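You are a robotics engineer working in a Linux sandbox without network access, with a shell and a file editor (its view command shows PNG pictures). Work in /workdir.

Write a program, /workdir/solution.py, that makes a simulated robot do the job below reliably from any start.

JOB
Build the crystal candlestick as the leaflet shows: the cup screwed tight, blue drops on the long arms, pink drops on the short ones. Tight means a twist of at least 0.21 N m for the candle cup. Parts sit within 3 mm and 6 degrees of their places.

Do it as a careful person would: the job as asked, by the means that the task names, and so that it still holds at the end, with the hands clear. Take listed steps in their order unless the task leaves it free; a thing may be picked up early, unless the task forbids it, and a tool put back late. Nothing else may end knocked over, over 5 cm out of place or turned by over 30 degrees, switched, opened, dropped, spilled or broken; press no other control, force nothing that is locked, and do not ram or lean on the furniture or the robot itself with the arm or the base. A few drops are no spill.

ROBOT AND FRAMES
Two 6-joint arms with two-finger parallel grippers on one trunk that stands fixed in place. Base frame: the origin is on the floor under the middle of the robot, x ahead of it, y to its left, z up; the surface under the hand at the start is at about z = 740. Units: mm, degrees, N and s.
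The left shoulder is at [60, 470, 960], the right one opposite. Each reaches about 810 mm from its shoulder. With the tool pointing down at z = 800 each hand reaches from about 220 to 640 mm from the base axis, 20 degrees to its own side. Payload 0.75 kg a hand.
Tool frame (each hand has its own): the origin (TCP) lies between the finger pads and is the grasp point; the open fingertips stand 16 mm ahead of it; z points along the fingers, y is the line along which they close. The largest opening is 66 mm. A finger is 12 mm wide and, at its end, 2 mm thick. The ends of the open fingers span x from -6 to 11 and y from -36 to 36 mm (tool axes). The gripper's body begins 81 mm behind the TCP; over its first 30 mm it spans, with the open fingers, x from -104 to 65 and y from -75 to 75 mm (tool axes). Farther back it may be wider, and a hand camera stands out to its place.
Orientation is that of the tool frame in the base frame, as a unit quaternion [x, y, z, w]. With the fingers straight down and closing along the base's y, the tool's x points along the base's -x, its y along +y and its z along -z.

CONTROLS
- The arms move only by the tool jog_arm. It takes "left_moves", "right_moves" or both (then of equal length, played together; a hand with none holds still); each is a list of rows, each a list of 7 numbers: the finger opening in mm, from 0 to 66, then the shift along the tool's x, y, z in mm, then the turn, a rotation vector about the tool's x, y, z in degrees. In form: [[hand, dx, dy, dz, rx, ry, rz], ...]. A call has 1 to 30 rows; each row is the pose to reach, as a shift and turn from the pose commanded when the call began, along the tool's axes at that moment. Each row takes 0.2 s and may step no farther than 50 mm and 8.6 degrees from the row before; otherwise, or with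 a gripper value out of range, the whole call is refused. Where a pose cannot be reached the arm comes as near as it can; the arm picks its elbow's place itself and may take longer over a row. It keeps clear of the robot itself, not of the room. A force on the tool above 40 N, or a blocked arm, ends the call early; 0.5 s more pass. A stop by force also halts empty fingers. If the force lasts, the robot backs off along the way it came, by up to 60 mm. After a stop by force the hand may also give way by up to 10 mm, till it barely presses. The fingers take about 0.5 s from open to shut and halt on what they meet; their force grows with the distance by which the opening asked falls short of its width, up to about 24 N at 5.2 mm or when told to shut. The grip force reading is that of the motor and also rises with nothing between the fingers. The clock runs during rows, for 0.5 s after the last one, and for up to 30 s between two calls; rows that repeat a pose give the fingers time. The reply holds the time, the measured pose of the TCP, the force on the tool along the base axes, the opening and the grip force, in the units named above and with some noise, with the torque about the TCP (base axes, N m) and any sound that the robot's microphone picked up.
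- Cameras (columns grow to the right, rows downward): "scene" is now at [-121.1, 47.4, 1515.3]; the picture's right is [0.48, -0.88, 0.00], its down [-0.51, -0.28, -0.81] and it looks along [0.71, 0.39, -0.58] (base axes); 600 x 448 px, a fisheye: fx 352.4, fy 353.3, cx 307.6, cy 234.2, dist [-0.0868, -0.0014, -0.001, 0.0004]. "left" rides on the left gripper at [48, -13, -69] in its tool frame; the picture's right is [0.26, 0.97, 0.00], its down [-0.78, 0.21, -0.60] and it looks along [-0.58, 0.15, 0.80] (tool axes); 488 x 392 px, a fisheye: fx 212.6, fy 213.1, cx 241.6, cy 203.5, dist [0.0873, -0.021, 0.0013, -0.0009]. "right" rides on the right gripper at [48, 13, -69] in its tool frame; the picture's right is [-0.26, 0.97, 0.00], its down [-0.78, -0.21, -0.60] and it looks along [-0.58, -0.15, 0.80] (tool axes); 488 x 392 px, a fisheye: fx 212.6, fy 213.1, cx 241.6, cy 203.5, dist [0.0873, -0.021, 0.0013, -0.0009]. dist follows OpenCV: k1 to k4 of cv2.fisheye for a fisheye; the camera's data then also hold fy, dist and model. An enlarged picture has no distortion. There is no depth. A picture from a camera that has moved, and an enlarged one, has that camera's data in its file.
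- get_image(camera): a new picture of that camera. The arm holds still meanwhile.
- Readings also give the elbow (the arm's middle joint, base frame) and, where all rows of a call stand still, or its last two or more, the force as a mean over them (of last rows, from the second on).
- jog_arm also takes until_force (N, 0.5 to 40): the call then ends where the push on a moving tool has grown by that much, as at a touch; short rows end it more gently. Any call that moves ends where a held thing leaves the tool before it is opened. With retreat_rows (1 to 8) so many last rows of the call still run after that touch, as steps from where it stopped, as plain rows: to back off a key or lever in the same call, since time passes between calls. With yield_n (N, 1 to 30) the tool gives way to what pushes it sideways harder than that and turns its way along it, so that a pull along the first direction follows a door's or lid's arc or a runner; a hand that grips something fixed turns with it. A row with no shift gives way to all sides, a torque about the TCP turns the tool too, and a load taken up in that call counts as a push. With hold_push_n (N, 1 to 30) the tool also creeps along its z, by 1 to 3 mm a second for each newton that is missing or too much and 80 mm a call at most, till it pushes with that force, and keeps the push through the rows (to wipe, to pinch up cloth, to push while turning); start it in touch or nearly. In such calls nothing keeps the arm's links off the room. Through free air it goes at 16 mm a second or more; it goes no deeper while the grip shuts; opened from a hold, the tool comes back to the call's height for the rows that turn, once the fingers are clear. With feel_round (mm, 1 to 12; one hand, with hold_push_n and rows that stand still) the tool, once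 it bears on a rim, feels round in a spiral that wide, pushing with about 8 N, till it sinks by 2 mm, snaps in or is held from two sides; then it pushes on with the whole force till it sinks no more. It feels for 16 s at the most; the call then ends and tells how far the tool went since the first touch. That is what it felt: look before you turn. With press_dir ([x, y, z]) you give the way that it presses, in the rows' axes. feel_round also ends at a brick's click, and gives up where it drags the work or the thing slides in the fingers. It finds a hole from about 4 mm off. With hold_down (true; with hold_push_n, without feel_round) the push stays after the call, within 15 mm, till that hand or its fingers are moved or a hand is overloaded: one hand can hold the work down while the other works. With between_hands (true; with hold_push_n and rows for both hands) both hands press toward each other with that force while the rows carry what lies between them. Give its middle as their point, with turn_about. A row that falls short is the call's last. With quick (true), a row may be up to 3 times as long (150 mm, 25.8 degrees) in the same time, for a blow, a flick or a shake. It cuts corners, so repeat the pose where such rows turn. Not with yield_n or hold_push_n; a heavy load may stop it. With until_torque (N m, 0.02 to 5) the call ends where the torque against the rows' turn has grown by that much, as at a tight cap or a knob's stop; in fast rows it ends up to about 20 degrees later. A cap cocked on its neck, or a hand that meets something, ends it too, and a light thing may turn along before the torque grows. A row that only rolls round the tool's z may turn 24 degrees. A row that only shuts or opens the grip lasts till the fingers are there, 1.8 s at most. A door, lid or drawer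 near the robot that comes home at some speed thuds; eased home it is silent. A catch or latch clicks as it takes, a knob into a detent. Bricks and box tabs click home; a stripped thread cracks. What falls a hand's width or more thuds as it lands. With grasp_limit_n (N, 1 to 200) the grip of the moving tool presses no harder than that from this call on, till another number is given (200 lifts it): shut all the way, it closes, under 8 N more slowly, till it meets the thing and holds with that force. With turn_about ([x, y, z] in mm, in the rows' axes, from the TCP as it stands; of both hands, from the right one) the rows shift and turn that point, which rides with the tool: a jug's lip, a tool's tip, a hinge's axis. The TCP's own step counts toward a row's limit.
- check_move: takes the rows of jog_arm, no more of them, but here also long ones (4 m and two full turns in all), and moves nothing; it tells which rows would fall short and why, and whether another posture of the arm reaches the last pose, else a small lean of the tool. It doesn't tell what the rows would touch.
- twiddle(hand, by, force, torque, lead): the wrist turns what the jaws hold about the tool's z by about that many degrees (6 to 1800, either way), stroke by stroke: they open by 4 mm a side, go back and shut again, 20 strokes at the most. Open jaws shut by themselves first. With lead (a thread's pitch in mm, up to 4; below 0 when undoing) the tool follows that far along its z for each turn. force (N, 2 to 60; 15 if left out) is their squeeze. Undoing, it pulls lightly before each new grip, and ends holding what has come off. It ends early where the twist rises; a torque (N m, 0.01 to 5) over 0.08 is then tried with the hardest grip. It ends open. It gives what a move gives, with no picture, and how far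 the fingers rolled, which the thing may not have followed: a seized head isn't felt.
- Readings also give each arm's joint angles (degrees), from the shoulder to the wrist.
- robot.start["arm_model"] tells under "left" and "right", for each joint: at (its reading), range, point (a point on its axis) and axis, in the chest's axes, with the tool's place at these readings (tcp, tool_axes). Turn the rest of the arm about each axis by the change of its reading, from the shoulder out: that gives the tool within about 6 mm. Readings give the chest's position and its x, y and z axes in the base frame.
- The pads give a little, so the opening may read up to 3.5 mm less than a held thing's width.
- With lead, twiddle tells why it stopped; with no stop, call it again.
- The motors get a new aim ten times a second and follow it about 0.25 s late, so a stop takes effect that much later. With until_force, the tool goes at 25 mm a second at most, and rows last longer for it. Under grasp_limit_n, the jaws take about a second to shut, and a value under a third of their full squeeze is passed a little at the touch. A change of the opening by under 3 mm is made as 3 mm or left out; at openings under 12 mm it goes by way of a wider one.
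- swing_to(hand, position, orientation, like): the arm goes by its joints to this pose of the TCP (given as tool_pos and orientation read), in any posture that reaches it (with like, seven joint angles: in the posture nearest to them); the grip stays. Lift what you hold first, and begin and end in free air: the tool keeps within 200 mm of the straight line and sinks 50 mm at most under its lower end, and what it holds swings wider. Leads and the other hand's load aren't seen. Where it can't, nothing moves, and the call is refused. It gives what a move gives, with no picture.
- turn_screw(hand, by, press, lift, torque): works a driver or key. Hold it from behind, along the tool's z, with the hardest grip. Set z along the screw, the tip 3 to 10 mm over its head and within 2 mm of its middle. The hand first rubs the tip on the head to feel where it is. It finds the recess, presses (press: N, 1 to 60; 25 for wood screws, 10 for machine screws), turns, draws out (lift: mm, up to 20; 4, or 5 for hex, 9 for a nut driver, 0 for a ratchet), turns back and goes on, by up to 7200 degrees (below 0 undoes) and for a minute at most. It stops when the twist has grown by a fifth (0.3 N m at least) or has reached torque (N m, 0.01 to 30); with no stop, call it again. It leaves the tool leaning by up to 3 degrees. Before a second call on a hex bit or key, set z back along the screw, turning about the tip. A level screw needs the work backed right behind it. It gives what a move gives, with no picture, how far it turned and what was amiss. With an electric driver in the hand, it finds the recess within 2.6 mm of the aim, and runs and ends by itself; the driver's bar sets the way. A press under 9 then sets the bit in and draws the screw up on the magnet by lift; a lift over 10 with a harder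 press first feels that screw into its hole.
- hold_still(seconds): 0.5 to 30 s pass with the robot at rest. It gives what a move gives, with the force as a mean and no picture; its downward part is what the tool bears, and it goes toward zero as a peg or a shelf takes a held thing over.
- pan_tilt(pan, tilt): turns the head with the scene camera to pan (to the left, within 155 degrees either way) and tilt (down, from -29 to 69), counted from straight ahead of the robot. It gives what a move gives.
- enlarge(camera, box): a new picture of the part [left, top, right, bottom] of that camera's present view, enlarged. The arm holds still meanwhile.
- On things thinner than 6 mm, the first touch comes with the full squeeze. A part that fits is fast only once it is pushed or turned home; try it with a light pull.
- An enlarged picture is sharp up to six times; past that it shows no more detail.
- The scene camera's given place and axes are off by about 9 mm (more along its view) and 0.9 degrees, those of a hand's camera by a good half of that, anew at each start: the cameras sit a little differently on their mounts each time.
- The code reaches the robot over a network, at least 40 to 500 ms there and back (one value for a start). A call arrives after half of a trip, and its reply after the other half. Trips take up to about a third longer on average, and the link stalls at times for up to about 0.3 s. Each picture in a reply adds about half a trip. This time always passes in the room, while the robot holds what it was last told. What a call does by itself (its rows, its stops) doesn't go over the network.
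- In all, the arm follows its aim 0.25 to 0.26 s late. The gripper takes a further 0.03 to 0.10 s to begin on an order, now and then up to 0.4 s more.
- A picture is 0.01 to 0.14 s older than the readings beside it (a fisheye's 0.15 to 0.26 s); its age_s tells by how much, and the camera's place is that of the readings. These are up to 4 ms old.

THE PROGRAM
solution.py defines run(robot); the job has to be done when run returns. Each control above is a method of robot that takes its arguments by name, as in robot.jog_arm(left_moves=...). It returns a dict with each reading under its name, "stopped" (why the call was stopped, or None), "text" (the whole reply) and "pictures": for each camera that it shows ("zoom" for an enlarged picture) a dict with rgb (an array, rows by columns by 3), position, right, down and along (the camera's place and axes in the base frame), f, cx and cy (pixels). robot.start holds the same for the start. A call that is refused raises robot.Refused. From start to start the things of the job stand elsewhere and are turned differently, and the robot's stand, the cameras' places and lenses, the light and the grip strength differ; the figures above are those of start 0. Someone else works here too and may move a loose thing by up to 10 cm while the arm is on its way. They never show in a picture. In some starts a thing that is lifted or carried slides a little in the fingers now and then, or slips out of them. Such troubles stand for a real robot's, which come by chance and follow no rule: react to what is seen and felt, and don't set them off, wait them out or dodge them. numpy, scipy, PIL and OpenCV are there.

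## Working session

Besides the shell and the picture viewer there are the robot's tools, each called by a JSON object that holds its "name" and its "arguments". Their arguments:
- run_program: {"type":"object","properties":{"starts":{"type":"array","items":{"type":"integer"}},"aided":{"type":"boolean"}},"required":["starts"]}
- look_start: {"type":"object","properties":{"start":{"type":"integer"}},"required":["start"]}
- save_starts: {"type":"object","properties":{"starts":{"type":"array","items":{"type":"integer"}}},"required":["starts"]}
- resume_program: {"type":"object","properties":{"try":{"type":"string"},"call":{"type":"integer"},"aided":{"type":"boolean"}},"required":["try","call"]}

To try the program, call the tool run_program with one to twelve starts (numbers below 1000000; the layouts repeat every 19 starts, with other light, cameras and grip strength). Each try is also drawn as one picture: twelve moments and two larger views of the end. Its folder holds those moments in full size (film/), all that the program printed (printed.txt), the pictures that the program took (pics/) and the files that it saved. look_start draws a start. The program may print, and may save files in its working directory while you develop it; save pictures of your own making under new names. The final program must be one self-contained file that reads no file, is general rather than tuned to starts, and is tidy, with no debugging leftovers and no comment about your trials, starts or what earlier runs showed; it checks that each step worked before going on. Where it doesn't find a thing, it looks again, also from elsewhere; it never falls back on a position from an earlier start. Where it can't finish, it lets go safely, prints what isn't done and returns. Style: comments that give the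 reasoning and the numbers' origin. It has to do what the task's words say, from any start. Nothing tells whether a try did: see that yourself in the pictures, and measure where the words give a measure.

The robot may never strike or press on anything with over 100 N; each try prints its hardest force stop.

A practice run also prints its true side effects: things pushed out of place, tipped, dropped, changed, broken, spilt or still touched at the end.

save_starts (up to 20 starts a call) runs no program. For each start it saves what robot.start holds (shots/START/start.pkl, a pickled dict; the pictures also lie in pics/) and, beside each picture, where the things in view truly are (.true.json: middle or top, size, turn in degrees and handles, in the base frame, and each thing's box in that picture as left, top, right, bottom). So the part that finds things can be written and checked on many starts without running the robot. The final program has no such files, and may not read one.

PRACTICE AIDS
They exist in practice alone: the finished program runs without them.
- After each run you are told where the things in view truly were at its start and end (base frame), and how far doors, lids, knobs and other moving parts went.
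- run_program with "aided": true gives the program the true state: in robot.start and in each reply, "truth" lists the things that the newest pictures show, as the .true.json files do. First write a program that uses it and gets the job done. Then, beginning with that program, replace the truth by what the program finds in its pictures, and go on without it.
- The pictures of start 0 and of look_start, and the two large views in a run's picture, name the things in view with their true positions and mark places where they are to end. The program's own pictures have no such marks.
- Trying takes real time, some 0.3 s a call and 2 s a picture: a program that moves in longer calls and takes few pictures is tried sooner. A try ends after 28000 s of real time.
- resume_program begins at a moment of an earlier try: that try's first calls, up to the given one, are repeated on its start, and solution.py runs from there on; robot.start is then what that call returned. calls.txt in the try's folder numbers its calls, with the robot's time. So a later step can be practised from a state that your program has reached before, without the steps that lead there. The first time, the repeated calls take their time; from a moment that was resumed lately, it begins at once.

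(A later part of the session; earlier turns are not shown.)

```bash
cd /workdir && cat src/i_job.py
```

```text
# ---------------------------------------------------------------- the leaflet's steps

# Heights over the table of a part's underside: where it first meets the candlestick, and where
# it comes to sit. The cup stops on its thread's first turn, 4 mm over the crown's hub.
CUP_SEAT = CROWN_SEAT + HUB_HEIGHT
MEETS = {'round bead': STEM_TOP, 'long bead': STEM_TOP, 'crown': STEM_TOP, 'cup': STEM_TOP,
         'candle': CUP_SEAT + 31}
SEAT = {'round bead': COLLAR_TOP, 'long bead': COLLAR_TOP + 42, 'crown': CROWN_SEAT,
        'cup': CUP_SEAT + 4, 'candle': CUP_SEAT + 14}
STEM_END = lathe([(8, 110), (8, STEM_TOP)], 4)
PITCH = 1.0
ON_HOOK = spread([1.5, 1.5, 0.5], 3)      # doubt about a drop just hung
BEFORE_HOOK = 30, 20      # where a ring starts for its hook: this far beyond it and this high
# Each turn of the candlestick shakes the drops inward by some 0.2 mm. They are hung that much
# farther out for each turn that they have ahead, about four for the blue and one for the pink.
CREEP = {'blue': 0.8, 'pink': 0.2}
# N m: a little over the 0.21 asked for, and so much over it that one reading leaves no doubt.
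TIGHT, AMPLY_TIGHT = 0.22, 0.27


def on_hook(colour, hook, beyond=-8.0, height=-4.5, flip=0.0):
    """A drop's pose in the crown's frame, its ring's centre that far beyond the arm's end and that
    high. Left out, they give the middle of the notch, where the ring rests on the arm."""
    outward = hook * 45 * DEG
    return upright((ARM_LENGTH[colour] + beyond) * level(outward)
                   + (height + RING_RADIUS - DROP_HEIGHT[colour]) * Z, outward + flip)


def hanging_cost(hand, colour, crown, hook, flip, grip, points, least=CLEARANCE):
    """The cost of bringing a drop to this hook with this grip, and of leaving it there."""
    seated = crown.pose @ on_hook(colour, hook, flip=flip)
    before = crown.pose @ on_hook(colour, hook, *BEFORE_HOOK, flip)
    if PLATFORM.distance(before[:3, 3]) < 25:
        return np.inf
    return pose_cost(hand, [seated @ grip, before @ grip, backed(seated @ grip, 45)], points,
                     opening_for(colour), least)


class Job(Bench):
    """The leaflet's steps. What is done is read from the world, so a step can be taken anew."""

    def __init__(self, robot):
        super().__init__(robot)
        self.tightened, self.drops_checked = 0.0, False

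    def place_foot(self):
        """Stands the foot where both hands can work at it, with room all round."""
        foot = self.part('foot')
        if foot.missing:
            raise Setback('the foot is nowhere to be seen')
        self.site, in_way = building_site(self.world, self.table)
        for thing in in_way:
            self.set_aside(thing)
        if level_distance(self.site, foot.place) > 5:
            goals = turned(self.site)
            hand = self.fetch(foot, goals, 15)
            if not hand:
                raise Setback('the foot is out of reach')
            self.set_down(hand, goals)

    def foot_placed(self):
        return self.site is not None and (self.part('long bead').built_in or
                                          level_distance(self.part('foot').place, self.site) < 25)

    def sight_candlestick(self, hand, just_turned=False):
        """Finds it by the crown once that is on."""
        foot, crown = self.part('foot'), self.part('crown')
        foot.loosen(LEFT_ALONE)
        if not crown.built_in:
            return self.sight(hand, foot)
        picture = hand.picture_of(crown, margin=5 + 20 * just_turned)
        # Even with long and short arms mixed up, over half of the crown's outline fits.
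        if not just_turned and self.world.fit(picture, crown, 0.8):
            return
        poses = [upright(foot.place, foot.yaw + angle * DEG) for angle in range(-45, 45, 10)]
        _, pose = self.world.best_fit(picture, crown, poses, LET_GO + LEFT_ALONE, 0.6, foot)
        if pose is None:
            raise Setback('the candlestick is not where it was')
        # Quarter turns leave the crown alike; the drops that hang on it tell them apart.
        drops = [thing for thing in self.world.things if thing.parent is crown]
        merits = {}
        for yaw in heading(pose[:, 0]) + np.arange(4) * 90 * DEG:
            expected = np.cos(yaw - heading(poses[4][:, 0]))
            foot.put(upright(on_table(pose)[:3, 3], yaw), LET_GO)
            merits[yaw] = 0.2 * expected + sum(self.world.colour_share(picture, d) for d in drops)
        DBG.say('   quarters', np.array(list(merits.values())), 'off by', wrapped(max(merits, key=merits.get) - heading(poses[4][:, 0])) / DEG - 5)  #D
        foot.put(upright(foot.place, max(merits, key=merits.get)), LET_GO)
        self.world.fit(picture, crown)

    def mount(self, kind):
        """Puts a bead, the crown, the cup or the candle onto the candlestick from above."""
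        thing, foot = self.part(kind), self.part('foot')
        top, seat = MEETS[kind], SEAT[kind]
        # The stem's end would reach the gripper's body before the round bead is quite down.
        lowest = seat + 16 * (kind == 'round bead')
        goals = turned(foot.place + lowest * Z, 90 if kind == 'crown' else 15, foot.yaw)
        hand = self.fetch(thing, goals, top + 30 - lowest)
        if not hand:
            return self.set_aside(thing)    # to where it can be taken better next time
        DBG.step('bring', thing.kind)  #D
        yaw = heading(self.choose_goal(hand, goals, top + 30 - lowest)[:, 0]) - foot.yaw
        hand.seat = upright(seat * Z, yaw), foot
        for attempt in range(5):
            # After two misses the aim itself is in doubt, so it is then tried round about.
            shift = 1.6 * (attempt > 1) * level(attempt * 120 * DEG)
            self.aim_at_stem(hand, yaw, top, lowest, shift)
            if self.lower(hand, top, lowest):
                break
            hand.move(shifted(hand.tool, (top + 15 + TABLE - thing.place[2]) * Z), 0.3, learn=False)
        else:
            raise Setback(f'the {kind} does not go into its place')
        self.let_go(hand, upright(seat * Z, thing.yaw - foot.yaw),
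                    spread(0.3, [0.3, 0.3, 1.5]), foot)
        hand.move(shifted(hand.tool, (top + 35 - lowest) * Z))
        self.sight_candlestick(hand)
        self.confirm(hand, thing)

    def aim_at_stem(self, hand, yaw, top, lowest, shift):
        """Looks at the stem past the part, from two heights, and ends 6 mm over it."""
        thing, foot, crown = hand.held, self.part('foot'), self.part('crown')

        def tool(height, shift=0.0):
            return upright(foot.place + height * Z + shift, foot.yaw + yaw) @ inverse(thing.own)

        aside = -level(heading(tool(top)[:, 0]))
        aside *= next((share for share in (1, 0.7, 0.4)
                       if np.isfinite(strain(hand, tool(top + 30, 30 * share * aside), 3))), 0)
        self.reach(hand, tool(top + 30, 30 * aside))
        self.check_hold(hand)
        self.sight_candlestick(hand)
        self.choose_goal(hand, [tool(lowest) @ thing.own], top + 12 - lowest)
        hand.move(tool(top + 12, 20 * aside))
        hand.look(*((crown,) if crown.built_in else (foot, STEM_END)))
        hand.look(thing)
        hand.move(tool(top + 6, shift), 0.3)
        hand.look(crown if crown.built_in else foot)
        hand.settle(tool(top + 6, shift), 0.7)
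        DBG.mark(self, 'over ' + thing.kind)  #D

    def lower(self, hand, top, lowest):
        """Straight down in stages; False if the part stays up."""
        thing, foot = hand.held, self.part('foot')
        start = shifted(hand.tool_at(hand.wanted), (TABLE - thing.place[2]) * Z)
        for height in sorted({max(lowest, top - 7), max(lowest, top - 20), lowest}, reverse=True):
            hand.move(shifted(start, height * Z), 0.12 if height > top - 25 else 0.3, learn=False)
            last = height == lowest and thing.kind != 'round bead'
            if last or thing.place[2] > TABLE + height + 3:
                hand.press(3, 4)
            DBG.say('   down to', height, 'is at', thing.place - foot.place, hand.reply[hand.name + '_contact_force'], DBG.rel(self, thing))  #D
            if thing.place[2] > TABLE + height + (1.8 if thing.kind == 'cup' else 4):
                return False
        return True

    def grip_cup(self, roll):
        """Grips the cup from straight above, with the wrist wound to this angle."""
        cup = self.part('cup')

        def tool(hand, rise, roll):
            q = hand.joints_to(upright(cup.place + rise * Z) @ grip_pose('cup', 0, 0))
            return hand.tool_at(np.r_[q[:5], MIRROR[hand.name] * roll])

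        hand = self.nearer_hand(cup.place)
        if np.linalg.norm(hand.tool[:3, 3] - cup.place) > 45:
            hand.grip = opening_for('cup')
            self.reach(hand, tool(hand, 55, 0))
            self.sight_candlestick(hand)
            hand.move(tool(hand, 0, 0))
        hand.roll(roll - MIRROR[hand.name] * hand.wanted[5], 22 * DEG)
        self.sight_candlestick(hand)
        hand.move(tool(hand, 0, roll), 0.3)
        hand.settle(tool(hand, 0, roll), 0.8)
        hand.fingers(0)
        if not hand.grips(GRIPS['cup'][2]):
            raise Setback(f'the fingers shut to {hand.opening:.0f} mm on the cup')
        return hand

    def leave_cup(self, hand):
        hand.fingers(opening_for('cup'))
        hand.move(backed(hand.tool, 55), learn=False)

    def screw_cup(self):
        """Runs the cup down in long strokes, then tightens it in small steps.

        By its own weight the foot holds only some 0.13 N m, so the hand bears down on it as it
        turns: with 3 to 6 N, since from about 9 N the fingers slide down the cup.
        """
        cup, foot = self.part('cup'), self.part('foot')
        for _ in range(9):
            hand = self.grip_cup(-150 * DEG)
            hand.press(2)
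            seated = hand.roll(300 * DEG, 6 * DEG, until_torque=0.1)['stopped']
            DBG.say('   stroke', hand.q[5] / DEG, DBG.rel(self, cup))  #D
            cup.base = upright(max(CUP_SEAT, cup.base[2, 3] - PITCH * 300 / 360) * Z)
            if seated:
                break
            hand.fingers(opening_for('cup'))
        self.leave_cup(hand)
        cup.base = upright(CUP_SEAT * Z)
        DBG.mark(self, 'seated')  #D
        for attempt in range(8):
            hand = self.grip_cup((20 * attempt - 90) * DEG)
            hand.press(3.5 + 0.4 * attempt)
            most = 0.0
            for _ in range(16):
                hand.roll(2 * DEG, DEG)
                twist = hand.twist()
                most = max(most, twist)
                if most >= AMPLY_TIGHT or (most > 0.1 and twist < most - 0.08):
                    break
            DBG.say('   tightened', most, DBG.rel(self, cup))  #D
            self.leave_cup(hand)
            self.tightened = max(self.tightened, most)
            if most >= AMPLY_TIGHT:
                return
        if self.tightened < TIGHT:
            raise Setback('the cup does not get tight')

    def turn_candlestick(self, angle):
        """By the cup and clockwise, which can only tighten it. With most of the weight taken up,
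        the foot turns more easily than the cup does between the fingers."""
        DBG.step('turn by', angle / DEG)  #D
        foot, hand = self.part('foot'), self.grip_cup(-angle / 2)
        before = hand.q[5]
        hand.press(-4)
        DBG.say('   lifted', DBG.rel(self, foot))  #D
        hand.roll(angle + 2 * DEG, 3 * DEG)
        DBG.say('   turned', DBG.rel(self, foot), hand.twist())  #D
        foot.put(upright(foot.place, foot.yaw - abs(hand.q[5] - before)), LET_GO)
        hand.press(1)
        self.leave_cup(hand)
        self.sight_candlestick(hand, just_turned=True)

    def way_to_hang(self, drop, hooks):
        """The best (cost, hand, grip, hook, flip) to bring this drop to one of the hooks."""
        crown, points, best = self.part('crown'), self.world.obstacles([drop]), (np.inf,)
        for cost, hand, grip in ways_to_take(self.hands, drop):
            for hook, flip in itertools.product(hooks, (0, np.pi)):
                total = cost + hanging_cost(hand, drop.kind, crown, hook, flip, grip, points)
                if total < best[0]:
                    best = total, hand, grip, hook, flip
        return best

    def turn_for(self, drop, plan):
        """First turns the candlestick if that makes the planned way much easier; returns it."""
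        foot = self.part('foot')
        if plan()[0] > 3:
            stood, costs = foot.base, {}
            for angle in np.arange(0, 290, 15) * DEG:
                foot.base = nudged(stood, np.r_[0, 0, 0, -angle * Z])
                costs[angle] = plan()[0] + angle / 2 + (angle > 0)
            foot.base = stood
            if min(costs, key=costs.get):
                self.turn_candlestick(min(costs, key=costs.get))
        cost, *way = plan()
        if np.isinf(cost) and not drop.lies:
            raise Setback(f'the hook of the {drop.name} is out of reach')
        DBG.mark(self, 'drop cost %.1f' % cost)  #D
        return way

    def hang(self, colour):
        """Hangs the nearest drop of this colour."""
        drops = [drop for drop in self.world.all(colour) if not (drop.built_in or drop.missing)]
        if not drops:
            raise Setback(f'no {colour} drop is to be seen')
        drop = min(drops, key=lambda drop: (not drop.lies, drop.place[0]))
        taken = [round(heading(other.own[:3, 3]) / (45 * DEG)) % 8
                 for other in self.world.all(colour) if other.built_in]
        hooks = [hook for hook in range(colour == 'pink', 8, 2) if hook not in taken]
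        way = self.turn_for(drop, partial(self.way_to_hang, drop, hooks))
        if not way:
            return self.set_aside(drop)     # to where it can be taken better next time
        hand, grip, hook, flip = way
        self.take(hand, drop, grip)
        hand.move(shifted(hand.tool, 32 * Z), 0.25)
        self.thread(hand, hook, flip)
        self.release_drop(hand, on_hook(colour, hook, flip=flip))
        self.centre_drop(hand, drop, grip, CREEP[colour])

    def release_drop(self, hand, seat):
        """Lowers the ring into the notch, so that it does not fall and swing, and leaves it."""
        DBG.say('   threaded', DBG.rel(self, hand.held))  #D
        hand.move(shifted(hand.tool_at(hand.wanted), -8 * Z), 0.1, learn=False)
        self.let_go(hand, seat, ON_HOOK, self.part('crown'))
        hand.move(backed(hand.tool, 45), 0.3)

    def centre_drop(self, hand, drop, grip, lead=0.0):
        """Shifts a hanging drop till it is that far outward of its notch's middle.

        The ring can slide along the notch by 4 mm either way; all else gravity sets right.
        """
        seat = drop.base
        for attempt in range(4):
            off = self.measure_hanging(hand, drop)[0] - lead
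            if (abs(off) < 1.6 and lean_of(drop.pose) < 5 * DEG) or attempt == 3:
                return
            outward = level(heading(drop.place - self.part('foot').place))
            self.take(hand, drop, grip)
            lifted = shifted(hand.tool, 7 * Z)
            hand.move(lifted, 0.12)
            hand.settle(shifted(lifted, -off * outward), 0.6)
            self.release_drop(hand, seat)

    def stray_drops(self):
        """Measures the drops from three sides; returns those near the 3 mm and 6 degrees."""
        crown = self.part('crown')
        hand, seen = self.nearer_hand(crown.place), set()
        drops = [thing for thing in self.world.things if thing.parent is crown]
        for drop in drops:
            drop.put(drop.base, ON_HOOK, crown)
        for tool in varied(hand, viewpoints(hand, crown.place, 110), 3):
            self.reach(hand, tool)
            self.sight_candlestick(hand)
            seen.update(drop for drop in drops if self.look_at_hook(hand, drop, drop.base, False))
        for drop in drops:
            if drop not in seen:
                self.confirm(hand, drop)
            DBG.say('   inspected', drop.kind, drop in seen, self.off_seat(drop, drop.base, drop.pivot), self.creep(drop), lean_of(drop.pose) / DEG, DBG.rel(self, drop))  #D
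        return [drop for drop in drops
                if np.linalg.norm(self.creep(drop)) > 2.3 or lean_of(drop.pose) > 5 * DEG]

    def way_to_shift(self, drop):
        """The best (cost, hand, grip) to take a drop that hangs."""
        return min(ways_to_take(self.hands, drop), key=lambda way: way[0], default=(np.inf,))

    def check_drops(self):
        """Turning the candlestick shakes the drops that already hang, so all are looked over."""
        for _ in range(3):
            strays = self.stray_drops()
            if not strays:
                break
            for drop in strays:
                hand, grip = self.turn_for(drop, partial(self.way_to_shift, drop))
                hand.grip = opening_for(drop.kind)
                self.reach(hand, backed(drop.pose @ grip, 45))
                drop.put(drop.base, ON_HOOK, drop.parent)
                self.centre_drop(hand, drop, grip)
        self.drops_checked = True

    def off_seat(self, drop, seat, point):
        """How far this point of the drop lies outward, sideways and up from where it belongs."""
        crown = self.part('crown')
        off = carry(inverse(crown.pose) @ drop.pose, point) - carry(seat, point)
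        return off @ turn(heading(seat[:3, 3]) * Z)

    def creep(self, drop):
        """The like for the middle of a hanging drop."""
        return self.off_seat(drop, drop.base, DROP_HEIGHT[drop.kind] / 2 * Z)

    def look_at_hook(self, hand, drop, seat, whole=True):
        """The whole crown, then arm and drop in one picture, so that the camera's errors cancel."""
        crown = self.part('crown')
        if whole:
            self.part('foot').loosen(LEFT_ALONE / 4)
            hand.look(crown)
        around = carry(inverse(drop.pose) @ crown.pose @ seat,
                       lathe([(20, DROP_HEIGHT[drop.kind])], 4))
        picture = hand.picture_of(drop, np.vstack([HULLS[drop.kind].corners, around]))
        return self.world.fit(picture, crown) and self.world.fit(picture, drop)

    def thread(self, hand, hook, flip):
        """Brings the ring over the arm's end post, and ends with it 8 mm over its seat."""
        crown, drop = self.part('crown'), hand.held
        seat = on_hook(drop.kind, hook, flip=flip)

        def tool(beyond, height):
            return crown.pose @ on_hook(drop.kind, hook, beyond, height, flip) @ inverse(drop.own)

        for _ in range(3):
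            self.reach(hand, tool(*BEFORE_HOOK))
            hand.seat = seat, crown
            self.check_hold(hand)
            self.sight_candlestick(hand)
            if np.isinf(hanging_cost(hand, drop.kind, crown, hook, flip, inverse(drop.own),
                                     self.world.obstacles(), BAREST)):
                raise Setback(f'the {drop.name} has to be taken anew')
            if np.linalg.norm(between(hand.tool, tool(*BEFORE_HOOK)) / spread(10, 6)) > 1:
                continue
            # The ring clears the arm's end post, 8 mm high, with its centre 4 mm up.
            hand.move(tool(10, 4), 0.3)
            self.look_at_hook(hand, drop, seat)
            hand.settle(tool(10, 4), 1.0)
            DBG.say('   before', DBG.rel(self, drop))  #D
            outside = hand.tool
            hand.move(tool(-8, 4), 0.12)
            drop.loosen(IN_FINGERS)
            seen = self.look_at_hook(hand, drop, seat)
            # The ring's hole is 15 mm wide, which leaves the arm 5 mm of play to each side.
            if seen and all(abs(self.off_seat(drop, seat, drop.pivot) - 8.5 * Z) < [4.5, 4.5, 5]):
                hand.settle(tool(-8, 3), 0.8, 3)
                return
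            DBG.say('   NOT THREADED', self.off_seat(drop, seat, drop.pivot), DBG.rel(self, drop))  #D
            hand.move(outside, 0.12)
            hand.move(tool(*BEFORE_HOOK), 0.3)
        raise Setback(f'the {drop.name} does not go onto its hook')

    def measure_hanging(self, hand, drop):
        """Its creep. The hand that hung it looks along the arm, so it also looks from across."""
        ring = carry(drop.pose, drop.pivot)
        outward = level(heading(ring - self.part('foot').place))

        def along_arm(tool):
            ray = carry(tool, hand.mount[:3, 3]) - ring
            return abs(ray @ outward) / np.linalg.norm(ray)

        seen = self.look_at_hook(hand, drop, drop.base)
        for tool in sorted(viewpoints(hand, ring, 85), key=along_arm)[:1]:
            self.reach(hand, tool)
            seen = self.look_at_hook(hand, drop, drop.base) or seen
        if not seen:
            self.confirm(hand, drop)
        DBG.say('   released', self.creep(drop), self.off_seat(drop, drop.base, drop.pivot), lean_of(drop.pose) / DEG, DBG.rel(self, drop))  #D
        return self.creep(drop)

    def steps(self):
        """For each step: its name, whether it is done, and how it is done."""
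        yield 'find the parts', self.table is not None, self.find_all
        yield 'stand the foot within reach', self.foot_placed(), self.place_foot
        for kind in ('round bead', 'long bead', 'crown', 'cup'):
            yield f'put on the {kind}', self.part(kind).built_in, partial(self.mount, kind)
        yield 'screw the cup tight', self.tightened >= TIGHT, self.screw_cup
        for colour, number in itertools.product(DROP_HEIGHT, range(1, 5)):
            hung = sum(drop.built_in for drop in self.world.all(colour))
            yield f'hang {colour} drop {number}', hung >= number, partial(self.hang, colour)
        yield 'look the drops over', self.drops_checked, self.check_drops
        yield 'put in the candle', self.part('candle').built_in, partial(self.mount, 'candle')
        yield 'take the hands away', all(hand.parked for hand in self.hands), self.overview

    def open_steps(self):
        return [(name, step) for name, done, step in self.steps() if not done]

    @staticmethod
    def attempt(name, action):
        try:
            action()
        except Exception as why:      # whatever it is, the hands still have to be cleared
            DBG.error(why)  #D
            print(f'Could not {name}: {why}.')
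            DBG.step('SETBACK', name, why)  #D
            return False
        return True

    def build(self):
        """Always takes the first step that is not done, and each seven times at the most."""
        tries = Counter()
        while self.open_steps():
            name, step = self.open_steps()[0]
            tries[name] += 1
            if tries[name] > 7:
                break
            DBG.mark(self, name)  #D
            if not (self.attempt(name, step)
                    or any(self.attempt('clear the hands', partial(self.recover, anyhow))
                           for anyhow in (False, False, False, True, True))):
                break
        DBG.final(self)  #D
        if self.open_steps():
            print('Not done:', ', '.join(name for name, _ in self.open_steps()))
        else:
            print(f'The candlestick is built; the cup took {self.tightened:.2f} N m.')


def run(robot):
    robot = DBG.start(robot)  #D
    Job(robot).build()
```

```bash
cd /workdir && cat src/z_dbg.py dev/x_drop2.py sub.py; cat dev/t10.py; grep -n "ON_SIDE\|on_side\|side_grip\|opening_for\|cramped" src/*.py | grep -v "^src/g_plan" | cut -c1-150
```

```text
class DBG:  #D
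    ims=[]; quiet=False; save=False; n=0; tag=''  #D
    log=None  #D
    @classmethod  #D
    def out(c,*a,**k):  #D
        if c.save and not c.log: c.log=open('log.txt','w')  #D
        print(*a,file=c.log,flush=True)  #D
    @classmethod  #D
    def say(c,*a):  #D
        c.out(*[np.round(x,1) if isinstance(x,(np.ndarray,float)) and not (isinstance(x,float) and abs(x)<1) else x for x in a],flush=True)  #D
    @classmethod  #D
    def fit(c,pic,thing,o,found,good,L):  #D
        if 'miss' not in L or len(o)<20:  #D
            if not c.quiet: c.out('   fit',pic.camera.name,thing.kind,'too few',len(o))  #D
            return  #D
        if c.quiet==2 or (pic.camera.name=='scene' and c.save and L['doubt'][0,0]>100): return  #D
        c.n+=1  #D
        if c.save: import pickle; h=pic.camera; c.fits.append(dict(n=c.n,pic=c.pics,kind=thing.kind,cam=h.name,eye=h.eye,pose=thing.pose,white=h.white,held=bool(thing.hand),tool=getattr(h,'tool',None),w=getattr(h,'opening',0),truth=c.truth)); c.n%5 or pickle.dump(c.fits,open('fits.pkl','wb'))  #D
        if not c.quiet: c.out('   fit#%d %s %s n%d found %.2f col %.2f mah %.1f %s'%(c.n,pic.camera.name,thing.kind,len(o),found,o.colour_share(),L['pull']@L['twist'],'' if good else 'REJECTED'),(L['twist']/[1,1,1,DEG,DEG,DEG]).round(1),c.true(thing) if good and thing.kind!='fingers' else '')  #D
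        im=np.ascontiguousarray((np.clip(pic.rgb[...,::-1]*.8,0,1)**.8*255).astype(np.uint8))  #D
        for p,e,k,b in zip(o.pixels,L['miss'],L['contrast'],o.blur): cv2.circle(im,tuple(np.round(p*8).astype(int)),7,(0,255,0) if abs(e)<2*b and k>.04 else (0,0,255),-1,cv2.LINE_AA,3)  #D
        cv2.putText(im,'%d %s %.2f %s'%(c.n,thing.kind,found,'' if good else 'NO'),(4,40),0,.8,(255,0,255),2)  #D
        if c.save: cv2.imwrite('f%03d.jpg'%c.n,im)  #D
        else: c.ims.append(im)  #D
    moves=[]; fits=[]; pics=0  #D
    @classmethod  #D
    def error(c,why):  #D
        import traceback  #D
        if not isinstance(why,Setback): c.out('SETBACK EXCEPTION',traceback.format_exc())  #D
    @classmethod  #D
    def move(c,h,before,n,o):  #D
        import pickle  #D
        c.moves.append(dict(side=h.name,before=before,q=h.q,aim=h.aim,wanted=h.wanted,way=h.way.copy(),n=n,o=o,payload=h.payload,F=h.reply[h.name+'_contact_force'],T=h.reply[h.name+'_ft_torque'],clock=h.reply['clock'],w=h.opening))  #D
        if h.reply['stopped']: c.out('      call',o,'STOP:',h.reply['stopped'],'F',h.reply[h.name+'_contact_force'],'T',h.reply[h.name+'_ft_torque'],[(k,v) for k,v in h.reply.items() if k[:4] not in('left','righ','text','trut','pict','cloc','stop','ches','head')])  #D
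        if c.save and len(c.moves)%10==0: pickle.dump(c.moves,open('moves.pkl','wb'))  #D
    truth=None  #D
    KIND={'candlestick foot':'foot','round stem bead':'round bead','long stem bead':'long bead','hook crown':'crown','candle':'candle','long prism drop':'blue','short prism drop':'pink','candle cup':'cup','drop holder':'holder'}  #D
    @classmethod  #D
    def final(c,job):  #D
        import pickle; c.step('END'); pickle.dump(c.fits,open('fits.pkl','wb')); pickle.dump(c.moves,open('moves.pkl','wb'))  #D
        if c.truth: [c.say('   final',t.kind,c.rel(job,t)) for t in job.world.things if t.built_in]  #D
    @classmethod  #D
    def start(c,robot):  #D
        import time  #D
        c.save=True; np.set_printoptions(suppress=True,linewidth=200,precision=2); c.calls=c.clock=0  #D
        class R:  #D
            def __getattr__(s,n):  #D
                f=getattr(robot,n)  #D
                if n in('start','Refused'): return f  #D
                def g(**k):  #D
                    r=f(**k); c.calls+=1; c.pics+=n=='enlarge'; c.truth=r.get('truth') or c.truth; c.clock=r.get('clock',getattr(c,'clock',0)); return r  #D
                return g  #D
        c.raw=R(); return c.raw  #D
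    @classmethod  #D
    def step(c,*a):  #D
        c.say('== call %d t %.0f'%(c.calls,c.clock),*a)  #D
    @classmethod  #D
    def mark(c,job,name,number=None):  #D
        import pickle  #D
        c.step('MARK',name,number); G=globals()  #D
        class P(pickle.Pickler):  #D
            def persistent_id(s,o): return 'robot' if o is job.robot else 'NOWHERE' if o is NOWHERE else o.__name__ if isinstance(o,type) and G.get(o.__name__) is o else None  #D
        for h in job.hands: h.reply={k:v for k,v in h.reply.items() if k not in('pictures','arm_model')}  #D
        for h in job.hands+[job.head]: h.lens=dict(h.lens,rgb=np.zeros(h.lens['rgb'].shape[:2]+(0,),np.uint8))  #D
        P(open('ck%d.pkl'%c.calls,'wb')).dump((job,number,c.calls))  #D
    @classmethod  #D
    def load(c,robot,data):  #D
        import pickle,io,zlib,base64  #D
        G=globals()  #D
        class U(pickle.Unpickler):  #D
            def persistent_load(s,n): return robot if n=='robot' else G[n]  #D
        job,number,c.calls=U(io.BytesIO(zlib.decompress(base64.b64decode(data)))).load(); c.clock=0  #D
        return job,number  #D
    @classmethod  #D
    def rel(c,job,t):  #D
        if not c.truth: return ''  #D
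        c.raw.get_image(camera='scene'); m=[u for u in c.truth if c.KIND.get(u['name'])==t.kind]; f=[u for u in c.truth if c.KIND.get(u['name'])=='foot']  #D
        if not m or not f: return 'TRUE unseen'  #D
        u=min(m,key=lambda u:np.linalg.norm(u['centre']-carry(t.pose,[0,0,u['size'][2]/2]))); f=f[0]; d=np.array(u['centre'])-f['centre']; z=u['centre'][2]-740  #D
        if t.kind in DROP_HEIGHT: d=np.array(u['centre'])-np.mean([v['centre'] for v in c.truth if c.KIND.get(v['name']) in('crown','cup')] or [f['centre']],0)  #D
        if t.kind in DROP_HEIGHT: return 'TRUE r-L %.1f off %.1f ringz %.1f yaw %.0f tilt %s/%s'%(np.hypot(*d[:2])-ARM_LENGTH[t.kind],wrapped(heading(d)-f['yaw']*DEG,45*DEG)*np.hypot(*d[:2]),z+u['size'][2]/2-140,wrapped(u['yaw']-f['yaw'],45),u['tilt'],f['tilt'])  #D
        return 'TRUE %s z %.1f yaw %.0f tilt %s/%s foot %s %.0f'%(d[:2],z-u['size'][2]/2,wrapped(u['yaw']-f['yaw'],360),u['tilt'],f['tilt'],f['centre'][:2],f['yaw'])  #D
    @classmethod  #D
    def true(c,t):  #D
        m=[u for u in c.truth or [] if c.KIND.get(u['name'])==('holder' if 'holder' in t.kind else t.kind)]  #D
        if not m: return ''  #D
        p=carry(t.pose,[0,0,m[0]['size'][2]/2]); u=min(m,key=lambda u:np.linalg.norm(u['centre']-p))  #D
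        return ' err %s yaw %.0f tilt %.0f/%s'%((p-u['centre']).round(1),wrapped(t.yaw/DEG-u['yaw'],90),lean_of(t.pose)/DEG,u['tilt'])  #D
# dev only: lets parts fall at a random point of a carry; ends once the cup is on
_travel,_send=Hand.travel,Hand.send; FALL={}; ON=[False]
def travel(self,tool):
    ON[0]=True
    try: _travel(self,tool)
    finally: ON[0]=False
def send(self,aims,**o):
    t=self.held
    if ON[0] and t and FALL.get(t.kind) and len(aims)>6 and not t.lies and self.seat[1] is not None and self.seat[1].kind=='foot':
        ON[0]=False; k=max(2,int(FALL[t.kind].pop(0)*(len(aims)-3)))
        _send(self,aims[:k]); self.lost_aim(); DBG.step('SABOTAGE',t.kind,k,len(aims),t.place.round(),'stem',level_distance(t.place,self.seat[1].place))
        self.held=None; self.fingers(min(66,self.opening+8),2); self.fingers(0,3); self.held=t
        DBG.raw.get_image(camera='scene'); DBG.raw.get_image(camera=self.name)
        DBG.say('   FELL',[(u['centre'],u['yaw'],u['tilt'],round(level_distance(np.array(u['centre']),self.seat[1].place))) for u in DBG.truth or [] if DBG.KIND.get(u['name'])==t.kind])
        self.fingers(0,1)
    return _send(self,aims,**o)
Hand.travel,Hand.send=travel,send
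_steps=Job.steps
Job.steps=lambda s:(x for x in _steps(s) if x[0].split()[0] in('find','stand','put','take') and 'candle' not in x[0])
def run(robot):
    g=np.random.default_rng(int(abs(robot.start['left_tool_pos'][0])*10)); robot=DBG.start(robot)
    for k,n in (('round bead',1),('long bead',1),('crown',1),('cup',2)): FALL[k]=list(g.uniform(0,1,n))
    Job(robot).build()
def sub(f,a,b):
    f='/workdir/src/'+f if '/' not in f else f
    s=open(f).read(); assert s.count(a)==1,(f,a,s.count(a)); open(f,'w').write(s.replace(a,b))
def cut(f,a,b,new):
    f='/workdir/src/'+f if '/' not in f else f
    s=open(f).read(); assert s.count(a)==1,(f,a,s.count(a)); i=s.index(a); j=s.index(b,i+1) if b else len(s); open(f,'w').write(s[:i]+new+s[j:])
import sys; B=sys.argv[1:]
__name__='x'; exec(open('/workdir/dev/t7.py').read())
import io,contextlib; IM=[]
for n in eval(B[0]):
    g=np.random.default_rng(n); J=layout(n%19); kind=list(ON_SIDE)[n%6]; W=J.world
    target='hang %s drop %d'%(kind,g.integers(1,5)) if kind in DROP_HEIGHT else 'put in the candle' if kind=='candle' else 'put on the '+kind
    with contextlib.redirect_stdout(io.StringIO()):
        while J.open_steps()[0][0]!=target: J.attempt(*J.open_steps()[0])
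    t=min((t for t in W.all(kind) if not t.built_in),key=lambda t:t.place[0]); a,b=on_table(t.pose)[:3,3],J.part('foot').place; O=W.obstacles([t]); O=O[O[:,2]<TABLE+45]
    while True:
        p=a+(b-a)*g.uniform()*(g.uniform()<.5)+g.normal(0,35,3)*[1,1,0]; t.put(on_side(kind,p,g.uniform(0,7),g.choice([-1,1])*22.5*DEG),STANDING)
        if p[0]>240 and np.linalg.norm(carry(t.pose,SURFACES[kind])[:,None,:2]-O[None,:,:2],axis=2).min()>5: break
    gap=np.linalg.norm(carry(t.pose,SURFACES[kind])[:,None,:2]-O[None,:,:2],axis=2).min()
    if len(B)>1:
        P=W.obstacles([t]); print(n,kind,'yaw %.0f'%(heading(t.pose[:,2])/DEG)); IM.append(draw(W,n))
        for lean,grip in list(grips_for(t,False))[::3]:
            T=t.pose@grip; print('  %4d'%(np.sign(-grip[2,0])*np.arccos(-grip[2,2])/DEG),*['%s %s %s'%(h.name[0],'inf' if np.isinf(strain(h,T,3)) else 'ok ',np.round(h.room(T,P,opening_for(kind,True)))) for h in J.hands])
        show(IM,3,450); continue
    LOG.clear(); t0=time.time()
    with contextlib.redirect_stdout(io.StringIO()):
        for k in range(5):
            if J.open_steps()[0][0]!=target: break
            if not J.attempt(*J.open_steps()[0]): J.attempt('rec',partial(J.recover,0))
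    L=[l[-42:] for i,l in enumerate(LOG) if l not in LOG[:i] or l[0]!='S']
    print(n,target[-11:],'FAIL' if J.open_steps()[0][0]==target else 'ok',p[:2].round(),'stem %.0f gap %.0f'%(level_distance(p,b),gap),'|'.join(L),'%.0fs'%(time.time()-t0),flush=True)
src/b_shapes.py:100:ON_SIDE = {'round bead': 23.0, 'long bead': 16.0, 'cup': 14.5, 'candle': 10.5,
src/e_survey.py:17:def on_side(kind, place, yaw, roll=0.0):
src/e_survey.py:19:    return (upright(place + ON_SIDE[kind] * Z, yaw) @ frame(axes=turn(90 * DEG * Y))
src/e_survey.py:111:        place = place + (ON_SIDE[kind] - height) * (ray / ray[2] - Z)
src/e_survey.py:113:        poses = [on_side(kind, place, yaw * DEG, roll * DEG)
src/e_survey.py:120:        ways = [self.fit_standing] + [self.fit_lying] * (fallen and thing.kind in ON_SIDE)
src/h_bench.py:85:        for thing in [thing for thing in gone if not survey.find(thing) or thing.kind in ON_SIDE]:
src/h_bench.py:97:                        and hand.look(thing, least=0.85 if thing.kind in ON_SIDE else 0.5)):
src/h_bench.py:100:                        and (thing.kind not in ON_SIDE or self.examine(thing))):
src/h_bench.py:159:    def take(self, hand, thing, grip, cramped=False):
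src/h_bench.py:162:        hand.grip = opening_for(thing.kind, cramped)
src/h_bench.py:214:        hand.fingers(opening_for(thing.kind))
src/h_bench.py:220:        for cramped in (False, True):
src/h_bench.py:221:            way = best_way(self.hands, thing, goals, rise, cramped)
src/h_bench.py:224:                self.take(hand, thing, grip, cramped)
src/h_bench.py:269:        if thing.kind in ON_SIDE and (thing.hand or thing.lies and self.fetch(thing, [], 0)):
src/i_job.py:36:                     opening_for(colour), least)
src/i_job.py:164:            hand.grip = opening_for('cup')
src/i_job.py:178:        hand.fingers(opening_for('cup'))
src/i_job.py:196:            hand.fingers(opening_for('cup'))
src/i_job.py:333:                hand.grip = opening_for(drop.kind)
```

{"name": "run_program", "arguments": {"starts": [72,73]}}

```text
start 72: the program ran to its end; ended at 1088 s after 662 calls; force stops 0; side effects: none; picture: runs/039_start72/film.png
truly, at the start (base frame, mm): candlestick foot middle [531.0, -1.0, 817.0], turned -164.0 degrees; round stem bead middle [303.0, 160.0, 761.0], turned -24.0 degrees; long stem bead middle [497.0, 127.0, 768.0], turned 73.0 degrees; hook crown middle [497.0, 292.0, 748.0], turned -163.0 degrees; candle middle [307.0, 38.0, 775.0], turned -40.0 degrees; long prism drop middle [357.0, -131.0, 789.0], turned 3.0 degrees; long prism drop middle [403.0, -128.0, 789.0], turned 3.0 degrees; long prism drop middle [449.0, -125.0, 789.0], turned 3.0 degrees; long prism drop middle [495.0, -123.0, 789.0], turned 3.0 degrees; short prism drop middle [453.0, -230.0, 778.0], turned -12.0 degrees; short prism drop middle [497.0, -239.0, 778.0], turned -12.0 degrees; short prism drop middle [542.0, -249.0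, 778.0], turned -12.0 degrees; short prism drop middle [587.0, -259.0, 778.0], turned -12.0 degrees; candle cup middle [414.0, 108.0, 755.0], turned -117.0 degrees; drop holder middle [426.0, -127.0, 753.0], turned -87.0 degrees; drop holder middle [520.0, -244.0, 753.0], turned -102.0 degrees
truly, at the end (base frame, mm): candlestick foot middle [356.0, 47.0, 817.0], turned 154.0 degrees; round stem bead middle [356.0, 47.0, 793.0], turned -9.0 degrees; long stem bead middle [356.0, 48.0, 842.0], turned 2.0 degrees; hook crown middle [356.0, 48.0, 878.0], turned 64.0 degrees; candle middle [356.0, 47.0, 934.0], turned -77.0 degrees; long prism drop middle [287.0, 80.0, 834.0], turned -26.0 degrees; long prism drop middle [324.0, -21.0, 834.0], turned 64.0 degrees; long prism drop middle [423.0, 16.0, 834.0], turned 154.0 degrees; long prism drop middle [388.0, 116.0, 834.0], turned -116.0 degrees; short prism drop middle [405.0, 66.0, 845.0], turned -161.0 degrees; short prism drop middle [338.0, 98.0, 845.0], turned -71.0 degrees; short prism drop middle [305.0, 30.0, 845.0], turned 19.0 degrees; short prism drop middle [375.0, -3.0, 845.0], turned 109.0 degrees; candle cup middle [356.0, 47.0, 901.0], turned 158.0 degrees; drop holder middle [519.0, -245.0, 753.0], turned -102.0 degrees
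The candlestick is built; the cup took 0.28 N m.

start 73: the program ran to its end; ended at 1174 s after 657 calls; force stops 0; side effects: none; picture: runs/039_start73/film.png
truly, at the start (base frame, mm): candlestick foot middle [389.0, 34.0, 817.0], turned -40.0 degrees; round stem bead middle [542.0, 17.0, 761.0], turned -51.0 degrees; long stem bead middle [581.0, -375.0, 768.0], turned -148.0 degrees; hook crown middle [544.0, 281.0, 748.0], turned -172.0 degrees; candle middle [538.0, -93.0, 775.0], turned 3.0 degrees; long prism drop middle [317.0, -163.0, 789.0], turned -17.0 degrees; long prism drop middle [361.0, -177.0, 789.0], turned -17.0 degrees; long prism drop middle [404.0, -191.0, 789.0], turned -17.0 degrees; long prism drop middle [448.0, -204.0, 789.0], turned -17.0 degrees; short prism drop middle [414.0, -272.0, 778.0], turned -3.0 degrees; short prism drop middle [460.0, -274.0, 778.0], turned -3.0 degrees; short prism drop middle [506.0, -276.0, 778.0], turned -3.0 degrees; short prism drop middle [552.0, -278.0, 778.0], turned -3.0 degrees; candle cup middle [378.0, 205.0, 755.0], turned 148.0 degrees; drop holder middle [382.0, -184.0, 753.0], turned -107.0 degrees; drop holder middle [483.0, -275.0, 753.0], turned -93.0 degrees
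truly, at the end (base frame, mm): candlestick foot middle [318.0, 42.0, 817.0], turned -25.0 degrees; round stem bead middle [318.0, 42.0, 793.0], turned 3.0 degrees; long stem bead middle [318.0, 43.0, 842.0], turned -74.0 degrees; hook crown middle [318.0, 43.0, 878.0], turned 154.0 degrees; candle middle [318.0, 42.0, 934.0], turned 23.0 degrees; long prism drop middle [286.0, -27.0, 834.0], turned 63.0 degrees; long prism drop middle [388.0, 11.0, 834.0], turned 154.0 degrees; long prism drop middle [350.0, 112.0, 834.0], turned -115.0 degrees; long prism drop middle [249.0, 75.0, 834.0], turned -26.0 degrees; short prism drop middle [299.0, 93.0, 845.0], turned -71.0 degrees; short prism drop middle [268.0, 24.0, 845.0], turned 19.0 degrees; short prism drop middle [337.0, -9.0, 845.0], turned 109.0 degrees; candle cup middle [318.0, 42.0, 901.0], turned 98.0 degrees; drop holder middle [483.0, -275.0, 753.0], turned -92.0 degrees; drop holder middle [381.0, -184.0, 753.0], turned -108.0 degrees
The candlestick is built; the cup took 0.31 N m.
```

```bash
cd /workdir && ls runs/039_start72 | head -20; cat runs/039_start72/printed.txt; cat rep.py; cp solution.py dev/final_039.py; ls runs/039_start72/film
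```

```text
calls.txt
film
film.png
pics
printed.txt
solution.py
The candlestick is built; the cup took 0.28 N m.
import sys,glob,re,collections
for d in sorted(glob.glob('/workdir/runs/%s*'%sys.argv[1]),key=lambda d:(d[:17],int(d.split('start')[-1]))):
    L=open(d+'/log.txt').read().splitlines(); o=[d[14:]]
    o.append('tight '+' '.join('%.2f'%float(l.split()[1]) for l in L if 'tightened' in l))
    o.append('strokes %d'%sum('stroke' in l for l in L))
    o.append('turns '+' '.join('%s'%l.split('by')[1].strip()[:-2] for l in L if 'turn by' in l))
    q=[float(l.split('off by')[1]) for l in L if 'quarters' in l]; o.append('off '+' '.join('%d'%x for x in q if abs(x)>8)+' (%d)'%len(q))
    o.append('seat %d'%sum('released' in l for l in L)); o.append('aims %d'%sum('MARK over' in l for l in L))
    f=[l.split() for l in L if 'final' in l and 'r-L' in l]
    if f: o.append('dev '+' '.join('%.1f'%(float(x[4])+8) for x in f)+' tilt<=%d yaw<=%d'%(max(int(x[12].split('/')[0]) for x in f),max(abs(float(x[10])) for x in f)))
    r=collections.Counter(re.match(r'\s*fit#\d+ \w+ (.*?) n\d',l).group(1) for l in L if 'REJECTED' in l and 'crown' not in l and 'scene' not in l)
    o.append('rej '+str(dict(r)))
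    print(' | '.join(o))
    for l in L:
        if 'SETBACK' in l or 'NOT THR' in l or ('STOP' in l and 'until_torque' not in l) or 'search' in l: print('    ',l[:int(sys.argv[2]) if len(sys.argv)>2 else 150])
00_0s.png
01_46s.png
02_90s.png
03_129s.png
04_180s.png
05_261s.png
06_360s.png
07_499s.png
08_688s.png
09_808s.png
10_952s.png
11_1088s.png
```

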